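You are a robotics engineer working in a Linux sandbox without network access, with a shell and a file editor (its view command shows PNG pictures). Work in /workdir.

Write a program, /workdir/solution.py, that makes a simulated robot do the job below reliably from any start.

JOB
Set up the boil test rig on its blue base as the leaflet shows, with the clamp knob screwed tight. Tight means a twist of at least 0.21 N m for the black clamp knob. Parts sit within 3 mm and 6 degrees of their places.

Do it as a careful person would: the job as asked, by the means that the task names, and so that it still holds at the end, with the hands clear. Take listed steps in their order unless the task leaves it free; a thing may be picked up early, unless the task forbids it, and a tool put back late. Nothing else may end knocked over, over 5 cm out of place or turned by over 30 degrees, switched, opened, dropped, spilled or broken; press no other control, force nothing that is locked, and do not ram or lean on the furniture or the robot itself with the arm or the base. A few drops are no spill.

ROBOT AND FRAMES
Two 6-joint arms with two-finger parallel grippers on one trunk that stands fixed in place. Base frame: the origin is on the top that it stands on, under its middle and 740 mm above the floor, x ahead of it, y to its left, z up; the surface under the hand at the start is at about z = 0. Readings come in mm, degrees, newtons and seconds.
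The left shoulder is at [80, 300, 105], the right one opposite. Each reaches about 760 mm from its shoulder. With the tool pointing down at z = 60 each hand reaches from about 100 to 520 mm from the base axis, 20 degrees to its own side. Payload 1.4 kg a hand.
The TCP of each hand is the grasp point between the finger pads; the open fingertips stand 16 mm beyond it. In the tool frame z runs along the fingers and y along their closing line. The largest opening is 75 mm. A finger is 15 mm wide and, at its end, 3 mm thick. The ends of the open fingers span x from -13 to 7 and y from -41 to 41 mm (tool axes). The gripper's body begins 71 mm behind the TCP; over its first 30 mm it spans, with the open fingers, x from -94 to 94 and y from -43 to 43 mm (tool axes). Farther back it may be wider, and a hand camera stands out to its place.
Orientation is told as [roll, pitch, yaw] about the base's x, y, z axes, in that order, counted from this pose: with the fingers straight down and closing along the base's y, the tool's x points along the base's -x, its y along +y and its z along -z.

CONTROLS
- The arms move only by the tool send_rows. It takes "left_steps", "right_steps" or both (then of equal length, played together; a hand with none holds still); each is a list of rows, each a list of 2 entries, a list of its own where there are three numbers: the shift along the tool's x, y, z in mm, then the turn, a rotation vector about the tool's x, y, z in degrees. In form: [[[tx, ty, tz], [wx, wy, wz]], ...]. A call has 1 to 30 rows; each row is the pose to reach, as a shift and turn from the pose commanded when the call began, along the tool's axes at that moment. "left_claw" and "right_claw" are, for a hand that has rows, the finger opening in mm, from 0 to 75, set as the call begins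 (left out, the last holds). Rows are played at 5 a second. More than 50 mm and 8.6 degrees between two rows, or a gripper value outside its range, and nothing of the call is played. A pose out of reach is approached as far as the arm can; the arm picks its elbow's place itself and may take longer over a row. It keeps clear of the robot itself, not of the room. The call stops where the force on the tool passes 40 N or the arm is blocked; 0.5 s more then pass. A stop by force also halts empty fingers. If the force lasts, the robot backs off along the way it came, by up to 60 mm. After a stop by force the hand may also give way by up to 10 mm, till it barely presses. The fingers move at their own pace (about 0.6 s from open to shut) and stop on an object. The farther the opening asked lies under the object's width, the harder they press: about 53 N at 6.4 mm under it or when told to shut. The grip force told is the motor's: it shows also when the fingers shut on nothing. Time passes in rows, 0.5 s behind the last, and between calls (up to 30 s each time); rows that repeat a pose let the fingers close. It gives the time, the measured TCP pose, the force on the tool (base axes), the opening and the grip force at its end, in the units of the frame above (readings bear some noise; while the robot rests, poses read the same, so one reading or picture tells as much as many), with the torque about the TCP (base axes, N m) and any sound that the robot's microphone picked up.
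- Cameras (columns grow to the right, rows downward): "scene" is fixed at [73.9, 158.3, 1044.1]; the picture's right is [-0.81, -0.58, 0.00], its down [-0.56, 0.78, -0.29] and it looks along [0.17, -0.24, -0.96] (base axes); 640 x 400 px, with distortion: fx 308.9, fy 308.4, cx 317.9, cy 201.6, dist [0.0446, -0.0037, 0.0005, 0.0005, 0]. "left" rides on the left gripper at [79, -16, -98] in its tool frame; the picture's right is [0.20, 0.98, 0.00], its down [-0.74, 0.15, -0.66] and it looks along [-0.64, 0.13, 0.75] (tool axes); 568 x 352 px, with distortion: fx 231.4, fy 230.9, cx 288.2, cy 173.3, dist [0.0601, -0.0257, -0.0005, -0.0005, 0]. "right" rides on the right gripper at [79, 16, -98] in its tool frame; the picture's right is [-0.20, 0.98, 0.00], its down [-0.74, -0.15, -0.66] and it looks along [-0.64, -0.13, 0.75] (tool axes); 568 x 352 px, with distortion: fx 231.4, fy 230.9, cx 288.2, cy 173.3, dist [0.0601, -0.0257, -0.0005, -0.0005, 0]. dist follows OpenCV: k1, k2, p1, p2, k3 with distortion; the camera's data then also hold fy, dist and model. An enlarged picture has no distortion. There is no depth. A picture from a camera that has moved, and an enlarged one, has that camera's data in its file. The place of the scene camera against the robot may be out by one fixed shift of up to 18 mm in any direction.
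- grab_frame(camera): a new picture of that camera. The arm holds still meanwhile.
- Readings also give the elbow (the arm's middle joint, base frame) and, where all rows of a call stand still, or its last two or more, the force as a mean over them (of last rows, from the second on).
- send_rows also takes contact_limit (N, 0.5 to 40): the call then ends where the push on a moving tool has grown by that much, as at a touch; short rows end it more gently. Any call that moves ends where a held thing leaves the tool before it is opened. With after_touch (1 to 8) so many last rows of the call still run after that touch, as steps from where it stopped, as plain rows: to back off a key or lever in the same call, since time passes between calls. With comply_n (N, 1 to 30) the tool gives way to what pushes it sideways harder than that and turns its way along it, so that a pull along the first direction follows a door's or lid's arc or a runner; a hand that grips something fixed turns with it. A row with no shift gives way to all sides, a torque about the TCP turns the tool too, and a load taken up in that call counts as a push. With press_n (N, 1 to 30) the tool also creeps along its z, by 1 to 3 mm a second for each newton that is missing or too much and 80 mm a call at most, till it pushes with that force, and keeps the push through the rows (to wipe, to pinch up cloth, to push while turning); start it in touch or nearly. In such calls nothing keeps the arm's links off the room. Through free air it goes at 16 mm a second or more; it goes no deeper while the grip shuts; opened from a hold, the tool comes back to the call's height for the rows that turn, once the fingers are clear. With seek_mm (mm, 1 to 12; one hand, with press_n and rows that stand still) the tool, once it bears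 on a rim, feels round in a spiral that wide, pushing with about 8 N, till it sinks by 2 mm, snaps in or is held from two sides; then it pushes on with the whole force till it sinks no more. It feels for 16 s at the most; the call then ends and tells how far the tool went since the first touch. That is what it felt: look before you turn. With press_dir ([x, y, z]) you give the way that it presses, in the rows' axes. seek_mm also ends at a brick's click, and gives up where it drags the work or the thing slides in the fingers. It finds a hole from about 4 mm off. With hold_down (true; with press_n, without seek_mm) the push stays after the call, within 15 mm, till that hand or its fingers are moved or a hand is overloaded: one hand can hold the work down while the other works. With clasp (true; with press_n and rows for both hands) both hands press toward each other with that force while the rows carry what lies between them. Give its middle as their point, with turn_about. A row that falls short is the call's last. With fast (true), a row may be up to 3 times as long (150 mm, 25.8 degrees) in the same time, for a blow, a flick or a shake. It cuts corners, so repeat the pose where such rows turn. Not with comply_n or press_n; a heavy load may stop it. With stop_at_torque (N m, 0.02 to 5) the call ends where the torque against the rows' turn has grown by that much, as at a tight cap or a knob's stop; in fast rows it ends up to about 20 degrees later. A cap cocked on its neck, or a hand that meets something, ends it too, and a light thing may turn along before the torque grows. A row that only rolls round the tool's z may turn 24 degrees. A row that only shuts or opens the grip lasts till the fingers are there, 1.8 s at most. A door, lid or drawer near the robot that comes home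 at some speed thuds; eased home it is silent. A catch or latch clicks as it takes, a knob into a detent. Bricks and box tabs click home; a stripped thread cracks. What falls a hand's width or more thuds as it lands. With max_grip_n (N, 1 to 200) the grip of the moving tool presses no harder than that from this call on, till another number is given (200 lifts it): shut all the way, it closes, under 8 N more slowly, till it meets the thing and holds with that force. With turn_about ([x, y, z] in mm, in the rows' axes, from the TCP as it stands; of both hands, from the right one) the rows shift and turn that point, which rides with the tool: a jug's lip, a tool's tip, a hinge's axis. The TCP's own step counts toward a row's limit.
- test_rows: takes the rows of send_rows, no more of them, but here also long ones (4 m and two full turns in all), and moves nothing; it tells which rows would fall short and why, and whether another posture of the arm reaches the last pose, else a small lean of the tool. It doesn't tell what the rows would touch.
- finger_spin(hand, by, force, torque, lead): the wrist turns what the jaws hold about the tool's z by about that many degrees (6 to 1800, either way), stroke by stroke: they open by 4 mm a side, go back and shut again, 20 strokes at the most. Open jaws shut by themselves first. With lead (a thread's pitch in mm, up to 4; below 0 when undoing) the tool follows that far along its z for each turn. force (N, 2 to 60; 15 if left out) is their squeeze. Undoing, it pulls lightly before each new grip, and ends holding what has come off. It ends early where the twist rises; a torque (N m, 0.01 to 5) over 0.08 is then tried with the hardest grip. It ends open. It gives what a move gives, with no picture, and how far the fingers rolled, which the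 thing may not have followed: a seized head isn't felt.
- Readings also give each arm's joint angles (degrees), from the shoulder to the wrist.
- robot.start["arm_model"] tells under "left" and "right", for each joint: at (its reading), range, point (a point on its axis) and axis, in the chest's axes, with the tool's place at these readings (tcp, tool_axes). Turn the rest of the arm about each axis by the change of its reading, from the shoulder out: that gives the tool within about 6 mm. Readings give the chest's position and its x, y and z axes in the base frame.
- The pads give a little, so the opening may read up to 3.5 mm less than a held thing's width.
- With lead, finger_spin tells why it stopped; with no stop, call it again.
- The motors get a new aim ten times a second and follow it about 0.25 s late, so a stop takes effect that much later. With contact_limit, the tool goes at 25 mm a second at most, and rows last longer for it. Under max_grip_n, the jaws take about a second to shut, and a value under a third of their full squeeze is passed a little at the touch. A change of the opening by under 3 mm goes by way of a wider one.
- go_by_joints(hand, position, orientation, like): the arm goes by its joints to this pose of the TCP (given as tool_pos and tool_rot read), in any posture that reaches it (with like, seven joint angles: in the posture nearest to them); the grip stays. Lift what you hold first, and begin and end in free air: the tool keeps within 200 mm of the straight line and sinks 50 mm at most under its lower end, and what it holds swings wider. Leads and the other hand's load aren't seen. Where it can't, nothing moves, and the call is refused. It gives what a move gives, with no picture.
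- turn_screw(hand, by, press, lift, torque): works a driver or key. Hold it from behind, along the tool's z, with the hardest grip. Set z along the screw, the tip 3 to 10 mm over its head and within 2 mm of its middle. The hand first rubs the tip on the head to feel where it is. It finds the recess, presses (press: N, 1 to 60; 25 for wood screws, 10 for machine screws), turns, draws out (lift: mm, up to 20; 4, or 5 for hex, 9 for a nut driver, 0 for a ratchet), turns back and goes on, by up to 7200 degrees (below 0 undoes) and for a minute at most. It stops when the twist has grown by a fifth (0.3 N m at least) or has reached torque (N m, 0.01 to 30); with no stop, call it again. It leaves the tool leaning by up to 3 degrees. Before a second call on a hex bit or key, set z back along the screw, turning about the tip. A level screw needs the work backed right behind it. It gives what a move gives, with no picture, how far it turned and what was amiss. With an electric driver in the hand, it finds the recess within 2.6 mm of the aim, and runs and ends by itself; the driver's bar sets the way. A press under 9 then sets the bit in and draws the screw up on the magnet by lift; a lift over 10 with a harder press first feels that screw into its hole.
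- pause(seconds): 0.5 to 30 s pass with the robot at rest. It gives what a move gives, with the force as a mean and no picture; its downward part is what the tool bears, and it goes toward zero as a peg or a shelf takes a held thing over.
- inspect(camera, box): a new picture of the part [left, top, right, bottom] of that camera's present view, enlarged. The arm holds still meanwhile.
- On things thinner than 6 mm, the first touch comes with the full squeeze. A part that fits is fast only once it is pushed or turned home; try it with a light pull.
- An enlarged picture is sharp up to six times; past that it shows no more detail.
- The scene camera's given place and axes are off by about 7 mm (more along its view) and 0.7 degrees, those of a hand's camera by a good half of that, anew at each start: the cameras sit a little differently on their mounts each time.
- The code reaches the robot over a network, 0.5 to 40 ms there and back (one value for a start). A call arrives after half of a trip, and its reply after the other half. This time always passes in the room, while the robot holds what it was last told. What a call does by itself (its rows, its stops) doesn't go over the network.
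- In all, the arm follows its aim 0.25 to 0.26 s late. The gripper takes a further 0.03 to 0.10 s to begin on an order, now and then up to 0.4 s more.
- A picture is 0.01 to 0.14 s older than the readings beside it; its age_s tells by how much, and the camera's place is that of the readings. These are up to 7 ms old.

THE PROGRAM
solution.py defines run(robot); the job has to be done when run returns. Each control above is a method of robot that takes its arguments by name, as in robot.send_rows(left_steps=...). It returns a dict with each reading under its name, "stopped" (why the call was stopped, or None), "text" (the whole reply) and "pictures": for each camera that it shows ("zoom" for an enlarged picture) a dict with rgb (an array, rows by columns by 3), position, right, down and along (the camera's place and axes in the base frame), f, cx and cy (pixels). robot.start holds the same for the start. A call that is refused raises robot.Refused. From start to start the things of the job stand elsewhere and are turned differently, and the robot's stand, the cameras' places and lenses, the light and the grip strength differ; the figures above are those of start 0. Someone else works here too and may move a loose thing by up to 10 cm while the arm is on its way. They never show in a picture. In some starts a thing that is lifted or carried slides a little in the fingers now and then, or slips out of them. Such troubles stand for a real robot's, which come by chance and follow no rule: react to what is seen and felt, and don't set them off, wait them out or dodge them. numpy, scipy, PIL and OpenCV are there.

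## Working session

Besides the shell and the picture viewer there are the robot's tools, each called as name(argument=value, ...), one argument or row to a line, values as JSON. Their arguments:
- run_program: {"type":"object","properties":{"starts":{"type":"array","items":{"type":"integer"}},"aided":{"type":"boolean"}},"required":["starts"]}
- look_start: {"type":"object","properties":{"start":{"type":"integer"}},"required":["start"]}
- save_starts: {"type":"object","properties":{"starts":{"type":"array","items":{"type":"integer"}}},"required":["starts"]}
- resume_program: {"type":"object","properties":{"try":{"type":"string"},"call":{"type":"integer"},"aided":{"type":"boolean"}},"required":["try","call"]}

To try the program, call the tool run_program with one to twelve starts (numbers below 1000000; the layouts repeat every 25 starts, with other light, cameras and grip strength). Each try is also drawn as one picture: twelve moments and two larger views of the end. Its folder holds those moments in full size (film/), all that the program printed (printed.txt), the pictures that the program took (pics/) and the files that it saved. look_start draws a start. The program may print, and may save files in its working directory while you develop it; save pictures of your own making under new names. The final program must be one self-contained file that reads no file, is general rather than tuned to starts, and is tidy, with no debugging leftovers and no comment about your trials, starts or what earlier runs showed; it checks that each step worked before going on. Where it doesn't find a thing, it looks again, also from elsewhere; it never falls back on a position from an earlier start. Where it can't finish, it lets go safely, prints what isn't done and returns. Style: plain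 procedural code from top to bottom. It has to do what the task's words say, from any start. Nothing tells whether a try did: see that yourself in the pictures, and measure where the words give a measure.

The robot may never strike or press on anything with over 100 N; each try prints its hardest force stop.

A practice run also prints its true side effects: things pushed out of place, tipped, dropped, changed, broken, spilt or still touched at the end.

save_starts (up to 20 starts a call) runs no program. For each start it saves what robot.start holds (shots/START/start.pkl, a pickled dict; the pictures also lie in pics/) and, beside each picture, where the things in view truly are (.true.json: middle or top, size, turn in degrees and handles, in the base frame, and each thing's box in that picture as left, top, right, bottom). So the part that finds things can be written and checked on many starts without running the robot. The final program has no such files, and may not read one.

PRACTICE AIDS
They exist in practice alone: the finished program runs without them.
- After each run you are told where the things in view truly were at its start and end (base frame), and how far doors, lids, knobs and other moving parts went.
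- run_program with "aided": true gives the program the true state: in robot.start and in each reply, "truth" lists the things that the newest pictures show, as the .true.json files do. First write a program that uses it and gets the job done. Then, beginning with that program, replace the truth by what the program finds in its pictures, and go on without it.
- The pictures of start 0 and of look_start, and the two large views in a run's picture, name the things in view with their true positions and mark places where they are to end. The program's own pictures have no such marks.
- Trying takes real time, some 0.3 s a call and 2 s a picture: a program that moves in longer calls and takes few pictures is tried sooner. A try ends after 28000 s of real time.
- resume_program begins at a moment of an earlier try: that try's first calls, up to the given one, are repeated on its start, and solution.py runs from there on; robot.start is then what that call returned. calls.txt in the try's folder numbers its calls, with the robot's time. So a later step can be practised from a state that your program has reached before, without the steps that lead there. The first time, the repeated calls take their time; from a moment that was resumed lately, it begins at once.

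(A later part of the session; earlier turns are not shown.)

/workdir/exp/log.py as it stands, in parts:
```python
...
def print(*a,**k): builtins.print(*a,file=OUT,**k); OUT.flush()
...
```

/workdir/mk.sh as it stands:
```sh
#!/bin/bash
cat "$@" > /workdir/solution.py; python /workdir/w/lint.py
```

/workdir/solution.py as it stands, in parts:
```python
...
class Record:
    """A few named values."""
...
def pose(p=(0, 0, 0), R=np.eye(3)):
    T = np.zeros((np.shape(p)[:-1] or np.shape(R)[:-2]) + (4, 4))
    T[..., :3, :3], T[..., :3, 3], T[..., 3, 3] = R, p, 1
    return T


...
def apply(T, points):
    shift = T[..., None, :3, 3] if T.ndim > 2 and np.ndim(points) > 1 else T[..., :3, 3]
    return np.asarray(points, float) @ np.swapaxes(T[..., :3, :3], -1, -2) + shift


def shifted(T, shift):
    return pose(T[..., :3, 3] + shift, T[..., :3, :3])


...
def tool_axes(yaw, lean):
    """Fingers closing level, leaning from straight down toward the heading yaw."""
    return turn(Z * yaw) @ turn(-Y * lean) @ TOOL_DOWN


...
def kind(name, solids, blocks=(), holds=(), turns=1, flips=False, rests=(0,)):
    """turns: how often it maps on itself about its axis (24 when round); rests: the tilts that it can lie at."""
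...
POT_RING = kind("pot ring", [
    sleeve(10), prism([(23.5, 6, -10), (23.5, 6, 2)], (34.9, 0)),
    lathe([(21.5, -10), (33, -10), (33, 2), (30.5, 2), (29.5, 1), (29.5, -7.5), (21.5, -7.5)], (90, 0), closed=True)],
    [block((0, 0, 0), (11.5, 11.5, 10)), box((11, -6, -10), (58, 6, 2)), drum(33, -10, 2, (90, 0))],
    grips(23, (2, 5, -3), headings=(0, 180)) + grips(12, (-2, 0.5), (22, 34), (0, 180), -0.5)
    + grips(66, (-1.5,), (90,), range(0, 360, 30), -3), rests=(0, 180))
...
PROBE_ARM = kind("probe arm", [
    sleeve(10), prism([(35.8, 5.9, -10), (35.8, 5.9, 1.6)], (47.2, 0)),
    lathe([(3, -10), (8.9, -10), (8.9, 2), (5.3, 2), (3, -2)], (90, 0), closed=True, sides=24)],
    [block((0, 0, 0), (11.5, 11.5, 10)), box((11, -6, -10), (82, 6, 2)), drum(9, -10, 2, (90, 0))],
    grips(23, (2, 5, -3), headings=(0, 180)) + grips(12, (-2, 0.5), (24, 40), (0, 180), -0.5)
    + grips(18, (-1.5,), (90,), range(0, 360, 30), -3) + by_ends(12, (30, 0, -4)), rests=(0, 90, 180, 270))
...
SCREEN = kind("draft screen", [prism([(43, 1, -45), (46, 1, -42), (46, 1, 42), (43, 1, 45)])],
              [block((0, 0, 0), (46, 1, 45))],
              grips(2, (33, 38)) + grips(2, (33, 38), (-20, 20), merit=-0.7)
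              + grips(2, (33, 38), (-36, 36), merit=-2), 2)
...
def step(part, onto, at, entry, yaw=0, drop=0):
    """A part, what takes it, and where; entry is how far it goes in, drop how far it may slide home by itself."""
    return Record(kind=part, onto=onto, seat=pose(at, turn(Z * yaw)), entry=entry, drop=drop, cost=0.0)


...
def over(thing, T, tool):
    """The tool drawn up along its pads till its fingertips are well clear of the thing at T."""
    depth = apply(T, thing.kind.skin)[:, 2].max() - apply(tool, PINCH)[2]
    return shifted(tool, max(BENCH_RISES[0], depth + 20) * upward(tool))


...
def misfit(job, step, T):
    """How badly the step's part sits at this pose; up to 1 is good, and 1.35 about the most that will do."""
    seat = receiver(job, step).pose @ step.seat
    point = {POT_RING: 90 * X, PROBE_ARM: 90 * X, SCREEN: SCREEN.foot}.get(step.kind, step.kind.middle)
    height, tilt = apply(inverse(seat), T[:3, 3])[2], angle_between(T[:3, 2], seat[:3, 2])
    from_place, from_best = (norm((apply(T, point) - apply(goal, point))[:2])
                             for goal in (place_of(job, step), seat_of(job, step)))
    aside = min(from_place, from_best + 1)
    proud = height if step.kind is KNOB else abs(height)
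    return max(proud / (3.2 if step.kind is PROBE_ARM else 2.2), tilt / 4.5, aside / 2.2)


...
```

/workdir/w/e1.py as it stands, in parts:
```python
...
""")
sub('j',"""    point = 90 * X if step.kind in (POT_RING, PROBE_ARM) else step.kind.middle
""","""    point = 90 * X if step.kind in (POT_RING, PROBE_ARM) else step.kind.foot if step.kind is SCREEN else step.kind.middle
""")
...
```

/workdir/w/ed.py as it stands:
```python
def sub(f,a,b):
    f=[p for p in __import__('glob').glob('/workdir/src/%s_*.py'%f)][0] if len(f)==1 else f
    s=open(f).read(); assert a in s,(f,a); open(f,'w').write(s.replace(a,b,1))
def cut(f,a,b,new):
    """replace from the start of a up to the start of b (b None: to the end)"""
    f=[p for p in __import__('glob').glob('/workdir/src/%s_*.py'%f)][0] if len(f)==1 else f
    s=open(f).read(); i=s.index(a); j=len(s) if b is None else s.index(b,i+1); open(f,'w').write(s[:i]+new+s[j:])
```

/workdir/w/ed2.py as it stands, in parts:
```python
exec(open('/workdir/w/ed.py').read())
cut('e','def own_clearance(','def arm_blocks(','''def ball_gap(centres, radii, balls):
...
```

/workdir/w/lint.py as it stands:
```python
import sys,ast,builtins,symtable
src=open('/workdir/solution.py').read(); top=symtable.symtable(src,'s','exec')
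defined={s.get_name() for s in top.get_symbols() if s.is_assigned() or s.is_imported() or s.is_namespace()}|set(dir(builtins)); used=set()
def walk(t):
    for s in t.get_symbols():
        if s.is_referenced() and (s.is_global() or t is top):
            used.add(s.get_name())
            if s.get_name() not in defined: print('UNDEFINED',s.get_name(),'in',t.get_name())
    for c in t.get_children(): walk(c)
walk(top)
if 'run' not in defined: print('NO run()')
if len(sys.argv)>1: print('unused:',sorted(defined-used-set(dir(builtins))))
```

```bash
cd /workdir && python - <<'E'
exec(open('/workdir/w/ed.py').read())
sub('j','''    point = {POT_RING: 90 * X, PROBE_ARM: 90 * X, SCREEN: SCREEN.foot}.get(step.kind, step.kind.middle)
''','''    point = 90 * X if step.kind in (POT_RING, PROBE_ARM) else step.kind.middle
''')
E
python w/wrapper.py; ./mk.sh src/*.py; python w/lint.py x; awk 'length>120' solution.py; python - <<'E'
import sys; sys.path.insert(0,'/workdir'); import solution as s, numpy as np
for k in s.COLOURS:
    th=s.Record(kind=k)
    for R in (k.lies[0],k.lies[-1]):
        T=s.pose((300,0,0),R); T=s.shifted(T,(9-s.apply(T,k.skin)[:,2].min())*s.Z); tool=s.pose(s.apply(T,k.middle)-s.tool_axes(0,0)@s.PINCH,s.tool_axes(0,0))
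        print(k.name,round((s.over(th,T,tool)-tool)[2,3]),end='; ')
th=s.Record(kind=s.SCREEN); T=s.pose((400,0,54)); tool=s.pose((400,0,54+33+10),s.tool_axes(0,0)); print('screen',(s.over(th,T,tool)-tool)[2,3])
E
rm -rf __pycache__ w/src_bak11; cp -r src w/src_bak11; cp solution.py w/solution_043.py; diff w/solution_042.py solution.py
```

```text
unused: ['finger_beads', 'run', 'slanted']
heat tile 45; heat tile 45; burner 45; burner 45; wick 45; wick 45; simmer ring 45; simmer ring 45; spacer 50; spacer 68; pot ring 45; pot ring 45; pot 45; pot 45; lid 45; lid 45; bung 45; bung 45; probe arm 45; probe arm 45; knob 45; knob 45; thermometer 45; thermometer 64; screen 45.0
509a510,513
> def usual_height(kind):
>     return np.ptp(kind.skin @ kind.lies[0][2])
> 
> 
1426,1430c1430,1432
< def identify(job, arm, seed, kinds):
<     """Look closely at the seed; gives the fit and kind that best account for its edges and colours, or None."""
<     pic = with_clear_cells(job, look(job, arm, corners_around(seed, (100, 100, 0))), rim_of(BOARD))
<     grid, fits = colours_around(job, pic, seed), []
<     near = np.linalg.norm(grid.rays - grid.rays[0], axis=1) < 26
---
> def fits_at(job, pic, grid, seed, kinds):
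>     """All fits near the seed that account well for the picture's edges and the grid's colours."""
>     near, fits = np.linalg.norm(grid.rays - grid.rays[0], axis=1) < 26, []
1437,1438c1439,1440
<                     tipped = abs(angle_between(fit.pose[:3, 2], Z) - angle_between(kind.lies[0][:, 2], Z))
<                     fit.trust = (1, 0.8, 0.7)[round(tipped / 90)] / (1 + fit.miss ** 2 / 5)
---
>                     fit.tipped = abs(angle_between(fit.pose[:3, 2], Z) - angle_between(kind.lies[0][:, 2], Z))
>                     fit.trust = (1, 0.8, 0.7)[round(fit.tipped / 90)] / (1 + fit.miss ** 2 / 5)
1441c1443
<     fits = [fit for fit in fits if fit.in_view > min(fit.kind.radius / 45, 0.4) and fit.trust * fit.evidence > 17
---
>     return [fit for fit in fits if fit.in_view > min(fit.kind.radius / 45, 0.4) and fit.trust * fit.evidence > 17
1442a1445,1461
> 
> 
> def identify(job, arm, seed, kinds):
>     """Look closely at the seed; gives the fit and kind that best account for its edges and colours, or None.
> 
>     A part that stands before the leaflet shows its top against it. That counts too, if the rest of it agrees.
>     """
>     whole = look(job, arm, corners_around(seed, (100, 100, 0)))
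>     pic = with_clear_cells(job, whole, rim_of(BOARD))
>     grid = colours_around(job, pic, seed)
>     fits = fits_at(job, pic, grid, seed, kinds)
>     if job.leaflet and clearance(seed[None, None], [0.0], stacked(moved(job.leaflet.pose, LEAFLET.blocks)), 80)[0] < 80:
>         tall = [kind for kind in kinds if usual_height(kind) > 25]
>         for fit in fits_at(job, with_clear_cells(job, whole, [], job.leaflet), grid, seed, tall):
>             rest_of_it = fit_pose(fit.kind.shape, fit.pose, [(pic, pic["pose"], [])], held_by(0.1, 0.1), (2,))
>             if fit.tipped < 20 and fit.in_view > 0.6 and rest_of_it.share > 0.55 and rest_of_it.in_view > 0.15:
>                 fits.append(fit)
1457c1476
< def with_clear_cells(job, pic, board_parts):
---
> def with_clear_cells(job, pic, board_parts, *without):
1462c1481
<     clear[clear] = on_show(job, pic, points[clear], known_blocks(job) + moved(job.bench, board_parts))
---
>     clear[clear] = on_show(job, pic, points[clear], known_blocks(job, *without) + moved(job.bench, board_parts))
1985,1986c2004,2005
<     """The tool drawn up along its pads till its fingertips are well clear of the thing at T."""
<     depth = apply(T, thing.kind.skin)[:, 2].max() - apply(tool, PINCH)[2]
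---
>     """The tool drawn up along its pads till its fingertips are well clear of the thing at T, even if that stands up."""
>     depth = max(apply(T, thing.kind.skin)[:, 2].max(), BOARD_TOP + usual_height(thing.kind)) - apply(tool, PINCH)[2]
2145c2164
<     point = {POT_RING: 90 * X, PROBE_ARM: 90 * X, SCREEN: SCREEN.foot}.get(step.kind, step.kind.middle)
---
>     point = 90 * X if step.kind in (POT_RING, PROBE_ARM) else step.kind.middle
```

run_program(
  starts=[200,202,203,206,209,210,211,212,214,216,221,224],
)

```text
start 200: the program ran to its end; ended at 2089 s after 1642 calls; force stops 0; side effects: none; picture: runs/043_start200/film.png
truly, at the start (base frame, mm): round heat tile middle [233.0, 276.0, 13.0], turned 110.0 degrees; brass test burner middle [154.0, -109.0, 11.0], turned 177.0 degrees; white wick roll middle [381.0, 236.0, 24.0], turned -36.0 degrees; copper simmer ring middle [138.0, 1.0, 6.0], turned 149.0 degrees; black spacer middle [381.0, -347.0, 39.0], turned 89.0 degrees; black spacer middle [117.0, -229.0, 30.0], turned -166.0 degrees; red pot ring middle [349.0, -508.0, 18.0], turned 90.0 degrees; small test pot middle [121.0, 159.0, 25.0], turned -56.0 degrees; cork lid middle [558.0, 143.0, 9.0], turned -17.0 degrees; orange probe bung middle [473.0, -375.0, 18.0], turned 22.0 degrees; green probe arm middle [81.0, -434.0, 10.0], turned 146.0 degrees; dial thermometer middle [187.0, -318.0, 30.0], turned 59.0 degrees; draft screen middle [425.0, 55.0, 54.0], turned -90.0 degrees; draft screen middle [425.0, 180.0, 54.0], turned -90.0 degrees; black clamp knob middle [162.0, -167.0, 11.0], turned -24.0 degrees; blue rig base middle [314.0, -120.0, 102.0], turned -90.0 degrees
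truly, at the end (base frame, mm): round heat tile middle [309.0, -99.0, 30.0], turned 109.0 degrees; brass test burner middle [310.0, -99.0, 42.0], turned -138.0 degrees; white wick roll middle [310.0, -99.0, 49.0], turned -18.0 degrees; copper simmer ring middle [310.0, -99.0, 50.0], turned 176.0 degrees; black spacer middle [309.0, -188.0, 52.0], turned 90.0 degrees; black spacer middle [309.0, -188.0, 131.0], turned 90.0 degrees; red pot ring middle [309.0, -132.0, 92.0], turned -90.0 degrees; small test pot middle [310.0, -98.0, 111.0], turned -129.0 degrees; cork lid middle [309.0, -98.0, 138.0], turned -150.0 degrees; orange probe bung middle [309.0, -98.0, 147.0], turned 68.0 degrees; green probe arm middle [309.0, -145.0, 171.0], turned -91.0 degrees; dial thermometer middle [310.0, -98.0, 141.0], turned 108.0 degrees; draft screen middle [310.0, -32.0, 68.0], turned 0.0 degrees; draft screen middle [369.0, -99.0, 68.0], turned -90.0 degrees; black clamp knob middle [309.0, -188.0, 192.0], turned -170.0 degrees; blue rig base middle [314.0, -120.0, 102.0], turned -90.0 degrees
the right arm did not get through
the lid slipped out of the fingers
the knob is not where it was
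the draft screen sits askew
The rig is set up and its knob is tight.

start 202: the program ran to its end; ended at 2242 s after 1745 calls; force stops 0; side effects: none; picture: runs/043_start202/film.png
truly, at the start (base frame, mm): round heat tile middle [359.0, 419.0, 16.0], turned 87.0 degrees; brass test burner middle [374.0, 350.0, 20.0], turned -108.0 degrees; white wick roll middle [520.0, 316.0, 11.0], turned 90.0 degrees; copper simmer ring middle [399.0, -78.0, 15.0], turned -82.0 degrees; black spacer middle [318.0, -261.0, 39.0], turned -28.0 degrees; black spacer middle [268.0, -282.0, 39.0], turned -163.0 degrees; red pot ring middle [39.0, -140.0, 10.0], turned 6.0 degrees; small test pot middle [130.0, 162.0, 25.0], turned -16.0 degrees; cork lid middle [361.0, 511.0, 9.0], turned -54.0 degrees; orange probe bung middle [199.0, 8.0, 18.0], turned 139.0 degrees; green probe arm middle [470.0, -257.0, 19.0], turned -89.0 degrees; dial thermometer middle [180.0, -67.0, 21.0], turned -147.0 degrees; draft screen middle [425.0, 255.0, 54.0], turned -90.0 degrees; draft screen middle [425.0, 380.0, 54.0], turned -90.0 degrees; black clamp knob middle [216.0, -361.0, 11.0], turned 31.0 degrees; boil test rig board middle [344.0, 80.0, 25.0], turned -90.0 degrees
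truly, at the end (base frame, mm): round heat tile middle [310.0, 103.0, 30.0], turned -116.0 degrees; brass test burner middle [310.0, 102.0, 42.0], turned 113.0 degrees; white wick roll middle [311.0, 102.0, 49.0], turned -46.0 degrees; copper simmer ring middle [310.0, 102.0, 50.0], turned -112.0 degrees; black spacer middle [309.0, 12.0, 131.0], turned 0.0 degrees; black spacer middle [309.0, 12.0, 53.0], turned 180.0 degrees; red pot ring middle [309.0, 68.0, 92.0], turned -90.0 degrees; small test pot middle [309.0, 102.0, 111.0], turned -31.0 degrees; cork lid middle [309.0, 102.0, 138.0], turned -130.0 degrees; orange probe bung middle [309.0, 102.0, 147.0], turned 35.0 degrees; green probe arm middle [309.0, 56.0, 171.0], turned -91.0 degrees; dial thermometer middle [310.0, 103.0, 141.0], turned 126.0 degrees; draft screen middle [369.0, 102.0, 68.0], turned -90.0 degrees; draft screen middle [341.0, 268.0, 10.0], turned 29.0 degrees; black clamp knob middle [309.0, 12.0, 192.0], turned -26.0 degrees; blue rig base middle [314.0, 80.0, 102.0], turned -90.0 degrees
the heat tile is not where it was
the draft screen slipped out of the fingers
the draft screen is not where it was
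the draft screen is not where it was
the draft screen is not where it was
the draft screen is not where it was
the draft screen is not where it was
the draft screen is not where it was
the draft screen is not where it was
the draft screen is not where it was
the draft screen is not where it was
the draft screen is not where it was
the draft screen is not where it was
the fingers missed the draft screen
the draft screen is not where it was
the draft screen is not where it was
the draft screen is not where it was
the draft screen is not where it was
the draft screen is not where it was
the draft screen is not where it was
Stopping: the draft screen could not be put in place
Not done: mount the draft screen

start 203: the program ran to its end; ended at 1712 s after 1389 calls; force stops 0; side effects: none; picture: runs/043_start203/film.png
truly, at the start (base frame, mm): round heat tile middle [268.0, 631.0, 7.0], turned -79.0 degrees; brass test burner middle [290.0, 410.0, 20.0], turned 7.0 degrees; white wick roll middle [55.0, 480.0, 15.0], turned 100.0 degrees; copper simmer ring middle [127.0, 113.0, 6.0], turned 0.0 degrees; black spacer middle [477.0, 118.0, 39.0], turned 65.0 degrees; black spacer middle [472.0, 193.0, 39.0], turned 32.0 degrees; red pot ring middle [350.0, -204.0, 19.0], turned -102.0 degrees; small test pot middle [169.0, 295.0, 30.0], turned -107.0 degrees; cork lid middle [482.0, 447.0, 18.0], turned 119.0 degrees; orange probe bung middle [444.0, 78.0, 18.0], turned 175.0 degrees; green probe arm middle [201.0, -104.0, 19.0], turned 10.0 degrees; dial thermometer middle [479.0, -204.0, 21.0], turned -13.0 degrees; draft screen middle [425.0, 355.0, 54.0], turned -90.0 degrees; draft screen middle [425.0, 480.0, 54.0], turned -90.0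 degrees; black clamp knob middle [528.0, -118.0, 11.0], turned -87.0 degrees; boil test rig board middle [344.0, 180.0, 25.0], turned -90.0 degrees
truly, at the end (base frame, mm): round heat tile middle [309.0, 202.0, 30.0], turned 56.0 degrees; brass test burner middle [309.0, 202.0, 42.0], turned 126.0 degrees; copper simmer ring middle [310.0, 202.0, 50.0], turned 47.0 degrees; black spacer middle [309.0, 112.0, 53.0], turned 90.0 degrees; black spacer middle [309.0, 112.0, 131.0], turned 90.0 degrees; red pot ring middle [309.0, 168.0, 92.0], turned -90.0 degrees; small test pot middle [310.0, 202.0, 111.0], turned 162.0 degrees; cork lid middle [309.0, 202.0, 138.0], turned -31.0 degrees; orange probe bung middle [309.0, 202.0, 147.0], turned -77.0 degrees; green probe arm middle [309.0, 156.0, 171.0], turned -90.0 degrees; dial thermometer middle [310.0, 203.0, 141.0], turned 113.0 degrees; draft screen middle [309.0, 268.0, 68.0], turned 180.0 degrees; draft screen middle [369.0, 202.0, 68.0], turned 90.0 degrees; black clamp knob middle [309.0, 112.0, 192.0], turned -89.0 degrees; blue rig base middle [314.0, 180.0, 102.0], turned -90.0 degrees; boil test rig board middle [344.0, 180.0, 25.0], turned -90.0 degrees
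The rig is set up and its knob is tight.

start 206: the program ran to its end; ended at 1900 s after 1502 calls; force stops 0; side effects: none; picture: runs/043_start206/film.png
truly, at the start (base frame, mm): round heat tile middle [56.0, 102.0, 7.0], turned 94.0 degrees; brass test burner middle [186.0, -201.0, 18.0], turned 145.0 degrees; white wick roll middle [120.0, -129.0, 15.0], turned 103.0 degrees; copper simmer ring middle [158.0, 29.0, 6.0], turned -146.0 degrees; black spacer middle [478.0, -230.0, 39.0], turned -91.0 degrees; black spacer middle [455.0, -340.0, 39.0], turned -21.0 degrees; red pot ring middle [341.0, -310.0, 19.0], turned 67.0 degrees; small test pot middle [253.0, 284.0, 30.0], turned 172.0 degrees; cork lid middle [141.0, 204.0, 9.0], turned 96.0 degrees; orange probe bung middle [200.0, -404.0, 18.0], turned 144.0 degrees; green probe arm middle [434.0, -536.0, 15.0], turned 66.0 degrees; dial thermometer middle [159.0, -463.0, 21.0], turned -77.0 degrees; draft screen middle [425.0, 55.0, 54.0], turned -90.0 degrees; draft screen middle [425.0, 180.0, 54.0], turned -90.0 degrees; black clamp knob middle [470.0, -386.0, 20.0], turned -9.0 degrees; blue rig base middle [314.0, -120.0, 102.0], turned -90.0 degrees
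truly, at the end (base frame, mm): round heat tile middle [310.0, -98.0, 30.0], turned 95.0 degrees; brass test burner middle [310.0, -98.0, 42.0], turned -77.0 degrees; white wick roll middle [310.0, -99.0, 49.0], turned 177.0 degrees; copper simmer ring middle [310.0, -97.0, 50.0], turned -54.0 degrees; black spacer middle [309.0, -188.0, 131.0], turned -90.0 degrees; black spacer middle [309.0, -188.0, 52.0], turned 0.0 degrees; red pot ring middle [309.0, -132.0, 92.0], turned -90.0 degrees; small test pot middle [309.0, -98.0, 111.0], turned 120.0 degrees; cork lid middle [309.0, -98.0, 138.0], turned 35.0 degrees; orange probe bung middle [308.0, -98.0, 147.0], turned 100.0 degrees; green probe arm middle [309.0, -145.0, 171.0], turned -90.0 degrees; dial thermometer middle [310.0, -97.0, 141.0], turned 175.0 degrees; draft screen middle [309.0, -32.0, 68.0], turned 0.0 degrees; draft screen middle [369.0, -98.0, 68.0], turned -90.0 degrees; black clamp knob middle [309.0, -188.0, 192.0], turned -62.0 degrees; blue rig base middle [314.0, -120.0, 102.0], turned -90.0 degrees
the pot slipped out of the fingers
The rig is set up and its knob is tight.

start 209: the program ran to its end; ended at 2095 s after 1774 calls; force stops 0; side effects: none; picture: runs/043_start209/film.png
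truly, at the start (base frame, mm): round heat tile middle [187.0, 238.0, 14.0], turned 102.0 degrees; brass test burner middle [179.0, 391.0, 16.0], turned 151.0 degrees; white wick roll middle [375.0, 431.0, 24.0], turned 102.0 degrees; copper simmer ring middle [428.0, 194.0, 15.0], turned 131.0 degrees; black spacer middle [68.0, -96.0, 30.0], turned 73.0 degrees; black spacer middle [493.0, -117.0, 39.0], turned 102.0 degrees; red pot ring middle [293.0, -112.0, 19.0], turned -169.0 degrees; small test pot middle [516.0, 451.0, 30.0], turned -69.0 degrees; cork lid middle [179.0, 493.0, 14.0], turned 48.0 degrees; orange probe bung middle [438.0, 4.0, 18.0], turned 163.0 degrees; green probe arm middle [431.0, -270.0, 10.0], turned 152.0 degrees; dial thermometer middle [425.0, -88.0, 30.0], turned 159.0 degrees; draft screen middle [425.0, 355.0, 54.0], turned -90.0 degrees; draft screen middle [425.0, 480.0, 54.0], turned -90.0 degrees; black clamp knob middle [165.0, 55.0, 15.0], turned 94.0 degrees; blue bandana middle [470.0, -568.0, 25.0]
truly, at the end (base frame, mm): round heat tile middle [309.0, 201.0, 30.0], turned -2.0 degrees; brass test burner middle [308.0, 201.0, 42.0], turned -144.0 degrees; white wick roll middle [308.0, 201.0, 49.0], turned -46.0 degrees; copper simmer ring middle [309.0, 200.0, 50.0], turned -161.0 degrees; black spacer middle [310.0, 111.0, 131.0], turned -180.0 degrees; black spacer middle [310.0, 112.0, 52.0], turned -180.0 degrees; red pot ring middle [310.0, 168.0, 92.0], turned -90.0 degrees; small test pot middle [309.0, 201.0, 111.0], turned -144.0 degrees; cork lid middle [309.0, 202.0, 138.0], turned 2.0 degrees; orange probe bung middle [310.0, 202.0, 147.0], turned 104.0 degrees; green probe arm middle [309.0,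 155.0, 171.0], turned -90.0 degrees; dial thermometer middle [310.0, 200.0, 141.0], turned 53.0 degrees; draft screen middle [310.0, 267.0, 68.0], turned 180.0 degrees; draft screen middle [369.0, 201.0, 68.0], turned 90.0 degrees; black clamp knob middle [310.0, 112.0, 192.0], turned 120.0 degrees; blue rig base middle [314.0, 180.0, 102.0], turned -90.0 degrees
the simmer ring is not where it was
the bung slipped out of the fingers
the draft screen has slid in the fingers
the draft screen stopped 7 mm short of its seat
the draft screen stopped 3 mm short of its seat
the draft screen has slid in the fingers
the draft screen sits askew
The rig is set up and its knob is tight.

start 210: the program ran to its end; ended at 3221 s after 2145 calls; force stops 0; side effects: none; picture: runs/043_start210/film.png
truly, at the start (base frame, mm): round heat tile middle [450.0, 138.0, 16.0], turned -44.0 degrees; brass test burner middle [180.0, 146.0, 16.0], turned -74.0 degrees; white wick roll middle [471.0, 236.0, 24.0], turned -115.0 degrees; copper simmer ring middle [350.0, 317.0, 15.0], turned 9.0 degrees; black spacer middle [460.0, -277.0, 39.0], turned -64.0 degrees; black spacer middle [422.0, -339.0, 12.0], turned -87.0 degrees; red pot ring middle [319.0, -139.0, 19.0], turned -90.0 degrees; small test pot middle [133.0, -50.0, 25.0], turned -141.0 degrees; cork lid middle [298.0, 459.0, 18.0], turned -36.0 degrees; orange probe bung middle [508.0, -158.0, 9.0], turned 51.0 degrees; green probe arm middle [178.0, -300.0, 10.0], turned -35.0 degrees; dial thermometer middle [397.0, -128.0, 30.0], turned 92.0 degrees; draft screen middle [425.0, 255.0, 54.0], turned -90.0 degrees; draft screen middle [425.0, 380.0, 54.0], turned -90.0 degrees; black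 clamp knob middle [74.0, -57.0, 11.0], turned -44.0 degrees; boil test rig board middle [344.0, 80.0, 25.0], turned -90.0 degrees
truly, at the end (base frame, mm): round heat tile middle [310.0, 102.0, 30.0], turned -28.0 degrees; brass test burner middle [309.0, 102.0, 42.0], turned -28.0 degrees; copper simmer ring middle [310.0, 101.0, 50.0], turned 9.0 degrees; black spacer middle [309.0, 12.0, 132.0], turned 90.0 degrees; black spacer middle [309.0, 12.0, 53.0], turned 179.0 degrees; red pot ring middle [309.0, 68.0, 90.0], turned -90.0 degrees; small test pot middle [309.0, 102.0, 108.0], turned -126.0 degrees; cork lid middle [310.0, 104.0, 135.0], turned 173.0 degrees; orange probe bung middle [310.0, 105.0, 144.0], turned 113.0 degrees; green probe arm middle [110.0, -312.0, 10.0], turned -43.0 degrees; draft screen middle [424.0, 255.0, 54.0], turned -90.0 degrees; draft screen middle [424.0, 380.0, 54.0], turned -90.0 degrees; black clamp knob middle [74.0, -57.0, 11.0], turned -44.0 degrees; blue rig base middle [314.0, 80.0, 102.0], turned -90.0 degrees; boil test rig board middle [344.0, 80.0, 25.0], turned -90.0 degrees
the wick is not where it was
the probe arm is not where it was
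the probe arm was not found
the probe arm is not where it was
the probe arm was not found
the probe arm is not where it was
the probe arm was not found
Stopping: the probe arm could not be put in place
Not done: mount the probe arm, mount the knob, mount the thermometer, mount the draft screen, mount the draft screen, tighten the knob

start 211: the program ran to its end; ended at 1817 s after 1482 calls; force stops 0; side effects: none; picture: runs/043_start211/film.png
truly, at the start (base frame, mm): brass test burner middle [146.0, 238.0, 11.0], turned 139.0 degrees; white wick roll middle [258.0, 576.0, 15.0], turned -28.0 degrees; copper simmer ring middle [320.0, 351.0, 15.0], turned -103.0 degrees; black spacer middle [145.0, -108.0, 12.0], turned 88.0 degrees; red pot ring middle [319.0, -89.0, 19.0], turned -90.0 degrees; cork lid middle [348.0, 447.0, 18.0], turned -154.0 degrees; orange probe bung middle [503.0, -234.0, 9.0], turned -2.0 degrees; green probe arm middle [456.0, 51.0, 19.0], turned 93.0 degrees; dial thermometer middle [296.0, -256.0, 21.0], turned 6.0 degrees; draft screen middle [425.0, 305.0, 54.0], turned -90.0 degrees; draft screen middle [425.0, 430.0, 54.0], turned -90.0 degrees; black clamp knob middle [206.0, -13.0, 20.0], turned 13.0 degrees; boil test rig board middle [344.0, 130.0, 25.0], turned -90.0 degrees; blue rig base middle [314.0, 130.0, 102.0], turned -90.0 degrees; boil test rig leaflet middle [604.0, 130.0, 133.0], turned -90.0 degrees; blue bandana middle [470.0, -618.0, 25.0]
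truly, at the end (base frame, mm): round heat tile middle [309.0, 151.0, 30.0], turned -162.0 degrees; brass test burner middle [309.0, 151.0, 42.0], turned -162.0 degrees; white wick roll middle [310.0, 151.0, 49.0], turned -116.0 degrees; copper simmer ring middle [309.0, 152.0, 50.0], turned 16.0 degrees; black spacer middle [309.0, 62.0, 52.0], turned 0.0 degrees; black spacer middle [309.0, 62.0, 131.0], turned 0.0 degrees; red pot ring middle [309.0, 118.0, 92.0], turned -90.0 degrees; small test pot middle [311.0, 152.0, 111.0], turned 1.0 degrees; cork lid middle [311.0, 152.0, 138.0], turned 126.0 degrees; orange probe bung middle [310.0, 152.0, 147.0], turned 60.0 degrees; green probe arm middle [309.0, 105.0, 171.0], turned -90.0 degrees; dial thermometer middle [309.0, 152.0, 141.0], turned 134.0 degrees; draft screen middle [309.0, 218.0, 68.0], turned 179.0 degrees; draft screen middle [369.0, 152.0, 68.0], turned 90.0 degrees; black clamp knob middle [309.0, 62.0, 192.0], turned -43.0 degrees; blue rig base middle [314.0, 130.0, 102.0], turned -90.0 degrees
the pot ring has slid in the fingers
the bung sits askew
The rig is set up and its knob is tight.

start 212: the program ran to its end; ended at 1809 s after 1487 calls; force stops 0; side effects: none; picture: runs/043_start212/film.png
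truly, at the start (base frame, mm): round heat tile middle [135.0, 67.0, 7.0], turned -178.0 degrees; brass test burner middle [366.0, 24.0, 20.0], turned 124.0 degrees; white wick roll middle [125.0, -80.0, 15.0], turned 71.0 degrees; copper simmer ring middle [196.0, -190.0, 15.0], turned 94.0 degrees; black spacer middle [417.0, -181.0, 39.0], turned 99.0 degrees; black spacer middle [203.0, -16.0, 39.0], turned -6.0 degrees; red pot ring middle [428.0, -490.0, 19.0], turned -177.0 degrees; small test pot middle [242.0, 285.0, 30.0], turned -179.0 degrees; cork lid middle [273.0, 90.0, 18.0], turned -151.0 degrees; orange probe bung middle [553.0, -441.0, 9.0], turned -109.0 degrees; green probe arm middle [387.0, -269.0, 19.0], turned 158.0 degrees; dial thermometer middle [140.0, -429.0, 12.0], turned 126.0 degrees; draft screen middle [425.0, 55.0, 54.0], turned -90.0 degrees; draft screen middle [425.0, 180.0, 54.0], turned -90.0 degrees; black clamp knob middle [412.0, -585.0, 11.0], turned 150.0 degrees; teal pack towel middle [165.0, -862.0, 21.0]
truly, at the end (base frame, mm): round heat tile middle [309.0, -98.0, 30.0], turned -146.0 degrees; brass test burner middle [309.0, -97.0, 42.0], turned 171.0 degrees; white wick roll middle [310.0, -97.0, 49.0], turned 11.0 degrees; copper simmer ring middle [310.0, -97.0, 50.0], turned 124.0 degrees; black spacer middle [309.0, -188.0, 131.0], turned 0.0 degrees; black spacer middle [309.0, -188.0, 53.0], turned 0.0 degrees; red pot ring middle [309.0, -132.0, 92.0], turned -90.0 degrees; small test pot middle [309.0, -98.0, 111.0], turned 15.0 degrees; cork lid middle [309.0, -98.0, 138.0], turned -74.0 degrees; orange probe bung middle [309.0, -98.0, 147.0], turned -112.0 degrees; green probe arm middle [309.0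, -145.0, 171.0], turned -91.0 degrees; dial thermometer middle [310.0, -98.0, 141.0], turned -178.0 degrees; draft screen middle [310.0, -33.0, 68.0], turned 0.0 degrees; draft screen middle [369.0, -99.0, 68.0], turned -90.0 degrees; black clamp knob middle [309.0, -188.0, 192.0], turned -175.0 degrees; blue rig base middle [314.0, -120.0, 102.0], turned -90.0 degrees
the heat tile is not where it was
The rig is set up and its knob is tight.

start 214: the program ran to its end; ended at 1998 s after 1560 calls; force stops 0; side effects: none; picture: runs/043_start214/film.png
truly, at the start (base frame, mm): round heat tile middle [304.0, 227.0, 16.0], turned -55.0 degrees; brass test burner middle [500.0, 158.0, 18.0], turned 84.0 degrees; white wick roll middle [392.0, 222.0, 24.0], turned 40.0 degrees; copper simmer ring middle [203.0, -58.0, 15.0], turned 39.0 degrees; black spacer middle [133.0, -287.0, 12.0], turned -99.0 degrees; black spacer middle [101.0, -125.0, 30.0], turned -76.0 degrees; red pot ring middle [378.0, -338.0, 19.0], turned -15.0 degrees; small test pot middle [398.0, 286.0, 30.0], turned 97.0 degrees; cork lid middle [377.0, 109.0, 18.0], turned 92.0 degrees; orange probe bung middle [122.0, -459.0, 9.0], turned 144.0 degrees; green probe arm middle [435.0, -191.0, 19.0], turned 74.0 degrees; dial thermometer middle [202.0, -531.0, 21.0], turned 103.0 degrees; draft screen middle [425.0, 55.0, 54.0], turned -90.0 degrees; draft screen middle [425.0, 180.0, 54.0], turned -90.0 degrees; black clamp knob middle [357.0, -487.0, 20.0], turned -71.0 degrees; blue rig base middle [314.0, -120.0, 102.0], turned -90.0 degrees
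truly, at the end (base frame, mm): round heat tile middle [309.0, -98.0, 30.0], turned -53.0 degrees; brass test burner middle [309.0, -98.0, 42.0], turned 84.0 degrees; white wick roll middle [309.0, -98.0, 49.0], turned -63.0 degrees; copper simmer ring middle [309.0, -98.0, 50.0], turned -67.0 degrees; black spacer middle [308.0, -188.0, 131.0], turned -90.0 degrees; black spacer middle [308.0, -188.0, 52.0], turned -90.0 degrees; red pot ring middle [308.0, -132.0, 92.0], turned -90.0 degrees; small test pot middle [309.0, -99.0, 111.0], turned -83.0 degrees; cork lid middle [309.0, -99.0, 138.0], turned 109.0 degrees; orange probe bung middle [309.0, -99.0, 147.0], turned -154.0 degrees; green probe arm middle [309.0, -145.0, 171.0], turned -91.0 degrees; dial thermometer middle [310.0, -99.0, 141.0], turned 120.0 degrees; draft screen middle [310.0, -32.0, 68.0], turned 0.0 degrees; draft screen middle [369.0, -99.0, 68.0], turned -90.0 degrees; black clamp knob middle [308.0, -188.0, 192.0], turned -33.0 degrees; blue rig base middle [314.0, -120.0, 102.0], turned -90.0 degrees
The rig is set up and its knob is tight.

start 216: the program ran to its end; ended at 1965 s after 1578 calls; force stops 0; side effects: none; picture: runs/043_start216/film.png
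truly, at the start (base frame, mm): round heat tile middle [294.0, 382.0, 12.0], turned -82.0 degrees; brass test burner middle [402.0, 402.0, 11.0], turned 50.0 degrees; white wick roll middle [573.0, 262.0, 15.0], turned -167.0 degrees; copper simmer ring middle [140.0, 161.0, 6.0], turned 154.0 degrees; black spacer middle [304.0, -449.0, 12.0], turned -177.0 degrees; red pot ring middle [481.0, -434.0, 15.0], turned 140.0 degrees; small test pot middle [176.0, 269.0, 30.0], turned -171.0 degrees; cork lid middle [111.0, 2.0, 9.0], turned -7.0 degrees; orange probe bung middle [277.0, -532.0, 9.0], turned -143.0 degrees; green probe arm middle [390.0, -198.0, 19.0], turned 173.0 degrees; dial thermometer middle [178.0, -254.0, 30.0], turned 120.0 degrees; draft screen middle [425.0, 155.0, 54.0], turned -90.0 degrees; draft screen middle [422.0, 280.0, 54.0], turned -90.0 degrees; blue rig base middle [314.0, -20.0, 102.0], turned -90.0 degrees; boil test rig board middle [344.0, -20.0, 25.0], turned -90.0 degrees; boil test rig leaflet middle [604.0, -20.0, 133.0], turned -90.0 degrees
truly, at the end (base frame, mm): round heat tile middle [309.0, 2.0, 30.0], turned -23.0 degrees; brass test burner middle [309.0, 3.0, 42.0], turned 48.0 degrees; white wick roll middle [309.0, 3.0, 49.0], turned -106.0 degrees; copper simmer ring middle [309.0, 4.0, 50.0], turned 34.0 degrees; black spacer middle [308.0, -88.0, 131.0], turned -90.0 degrees; black spacer middle [309.0, -88.0, 52.0], turned 180.0 degrees; red pot ring middle [309.0, -32.0, 92.0], turned -90.0 degrees; small test pot middle [309.0, 2.0, 111.0], turned 86.0 degrees; cork lid middle [310.0, 3.0, 138.0], turned -24.0 degrees; orange probe bung middle [311.0, 2.0, 147.0], turned 46.0 degrees; green probe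 arm middle [309.0, -44.0, 171.0], turned -91.0 degrees; dial thermometer middle [310.0, 1.0, 141.0], turned 40.0 degrees; draft screen middle [369.0, 3.0, 68.0], turned -90.0 degrees; draft screen middle [309.0, 68.0, 68.0], turned -180.0 degrees; black clamp knob middle [308.0, -88.0, 192.0], turned -27.0 degrees; blue rig base middle [314.0, -20.0, 102.0], turned -90.0 degrees
the wick is not where it was
the fingers could not get round the thermometer
The rig is set up and its knob is tight.

start 221: the program ran to its end; ended at 2501 s after 1876 calls; force stops 0; side effects: none; picture: runs/043_start221/film.png
truly, at the start (base frame, mm): round heat tile middle [60.0, 99.0, 7.0], turned 31.0 degrees; brass test burner middle [197.0, -53.0, 20.0], turned -78.0 degrees; white wick roll middle [202.0, 57.0, 24.0], turned 124.0 degrees; copper simmer ring middle [265.0, 121.0, 15.0], turned -5.0 degrees; black spacer middle [546.0, -252.0, 12.0], turned 95.0 degrees; black spacer middle [447.0, -201.0, 39.0], turned 179.0 degrees; red pot ring middle [258.0, -478.0, 10.0], turned 15.0 degrees; small test pot middle [360.0, 409.0, 25.0], turned -146.0 degrees; cork lid middle [177.0, 331.0, 14.0], turned 168.0 degrees; orange probe bung middle [379.0, -208.0, 18.0], turned -19.0 degrees; green probe arm middle [379.0, -407.0, 18.0], turned -90.0 degrees; dial thermometer middle [177.0, -314.0, 21.0], turned -27.0 degrees; draft screen middle [425.0, 155.0, 54.0], turned -90.0 degrees; draft screen middle [425.0, 280.0, 54.0], turned -90.0 degrees; black clamp knob middle [441.0, -279.0, 20.0], turned 19.0 degrees; blue rig base middle [314.0, -20.0, 102.0], turned -90.0 degrees
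truly, at the end (base frame, mm): round heat tile middle [309.0, 2.0, 30.0], turned 30.0 degrees; black spacer middle [309.0, -88.0, 131.0], turned 90.0 degrees; black spacer middle [309.0, -88.0, 53.0], turned 180.0 degrees; red pot ring middle [309.0, -32.0, 92.0], turned -90.0 degrees; small test pot middle [310.0, 2.0, 111.0], turned 49.0 degrees; cork lid middle [310.0, 1.0, 138.0], turned -70.0 degrees; green probe arm middle [309.0, -44.0, 171.0], turned -91.0 degrees; dial thermometer middle [310.0, 2.0, 141.0], turned 148.0 degrees; draft screen middle [377.0, 165.0, 17.0], turned -91.0 degrees; draft screen middle [369.0, 1.0, 68.0], turned -90.0 degrees; black clamp knob middle [309.0, -88.0, 192.0], turned 88.0 degrees; blue rig base middle [314.0, -20.0, 102.0], turned -90.0 degrees; boil test rig board middle [344.0, -20.0, 25.0], turned -90.0 degrees
the simmer ring slipped out of the fingers
the pot ring slipped out of the fingers
the thermometer sits askew
the draft screen slipped out of the fingers
the left arm did not get through
the draft screen is not where it was
the draft screen is not where it was
the draft screen is not where it was
the draft screen is not where it was
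the draft screen is not where it was
the draft screen is not where it was
the draft screen is not where it was
the draft screen is not where it was
the draft screen is not where it was
the draft screen is not where it was
the draft screen does not lie as it seemed
the fingers missed the draft screen
the draft screen is not where it was
the draft screen is not where it was
the draft screen is not where it was
the draft screen is not where it was
the draft screen is not where it was
the draft screen is not where it was
Stopping: the draft screen could not be put in place
Not done: mount the draft screen

start 224: the program ran to its end; ended at 1889 s after 1535 calls; force stops 0; side effects: none; picture: runs/043_start224/film.png
truly, at the start (base frame, mm): round heat tile middle [119.0, 89.0, 7.0], turned 85.0 degrees; brass test burner middle [206.0, -37.0, 20.0], turned 159.0 degrees; white wick roll middle [392.0, 254.0, 24.0], turned 91.0 degrees; copper simmer ring middle [324.0, 106.0, 15.0], turned -111.0 degrees; black spacer middle [4.0, -449.0, 30.0], turned -159.0 degrees; black spacer middle [312.0, -384.0, 39.0], turned -38.0 degrees; red pot ring middle [332.0, -575.0, 10.0], turned -175.0 degrees; small test pot middle [518.0, 219.0, 30.0], turned 173.0 degrees; cork lid middle [221.0, 252.0, 18.0], turned -4.0 degrees; orange probe bung middle [452.0, -234.0, 18.0], turned -141.0 degrees; green probe arm middle [125.0, -179.0, 10.0], turned -35.0 degrees; dial thermometer middle [525.0, -445.0, 30.0], turned -103.0 degrees; draft screen middle [425.0, 55.0, 54.0], turned -90.0 degrees; draft screen middle [425.0, 180.0, 54.0], turned -90.0 degrees; black clamp knob middle [418.0, -339.0, 20.0], turned 0.0 degrees; blue rig base middle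 [314.0, -120.0, 102.0], turned -90.0 degrees
truly, at the end (base frame, mm): round heat tile middle [310.0, -98.0, 30.0], turned 84.0 degrees; brass test burner middle [309.0, -99.0, 42.0], turned 8.0 degrees; white wick roll middle [310.0, -99.0, 49.0], turned 104.0 degrees; copper simmer ring middle [310.0, -99.0, 50.0], turned 176.0 degrees; black spacer middle [309.0, -188.0, 52.0], turned 0.0 degrees; black spacer middle [309.0, -188.0, 131.0], turned 0.0 degrees; red pot ring middle [309.0, -132.0, 92.0], turned -90.0 degrees; small test pot middle [310.0, -98.0, 111.0], turned 85.0 degrees; cork lid middle [310.0, -98.0, 138.0], turned -5.0 degrees; orange probe bung middle [310.0, -99.0, 147.0], turned -34.0 degrees; green probe arm middle [309.0, -145.0, 171.0], turned -91.0 degrees; dial thermometer middle [310.0, -99.0, 141.0], turned 26.0 degrees; draft screen middle [309.0, -33.0, 68.0], turned 0.0 degrees; draft screen middle [370.0, -99.0, 68.0], turned -90.0 degrees; black clamp knob middle [309.0, -188.0, 192.0], turned 51.0 degrees; blue rig base middle [314.0, -120.0, 102.0], turned -90.0 degrees
the pot ring is not where it was
the draft screen sits askew
The rig is set up and its knob is tight.
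```

```bash
cd /workdir; python w/at.py 043_start210 110 -312 10 1000 1700 110 8; python - <<'E'
import cv2
a=cv2.imread('/workdir/w/a.png'); cv2.imwrite('/workdir/w/b.png',a[:600])
E
python w/at.py 043_start202 341 268 10 1480 1750 100 5; python - <<'E'
import cv2
a=cv2.imread('/workdir/w/a.png'); cv2.imwrite('/workdir/w/c.png',a[:400])
E
python w/at.py 043_start221 377 165 17 1640 1900 100 5; python - <<'E'
import cv2,numpy as np
a=cv2.imread('/workdir/w/a.png'); cv2.imwrite('/workdir/w/a.png',np.vstack([cv2.imread('/workdir/w/b.png'),cv2.imread('/workdir/w/c.png'),a[:400]]))
E
grep -n "^FOOT\|^LOWEST\|^HIGHEST\|LEAST_WRIST_REACH =" src/a_kin.py; grep -A4 "def tool_axes" src/a_kin.py
```

```text
29
17
14
111:FOOT = {"left": pose([60, 300, 0]), "right": pose([60, -300, 0])}
119:LOWEST = np.array([-148.0, -88, -60, -88, -82, -118])
120:HIGHEST = np.array([148.0, 118, 85, 88, 82, 118])
122:LEAST_WRIST_REACH = 60.0
def tool_axes(yaw, lean):
    """Fingers closing level, leaning from straight down toward the heading yaw."""
    return turn(Z * yaw) @ turn(-Y * lean) @ TOOL_DOWN
```

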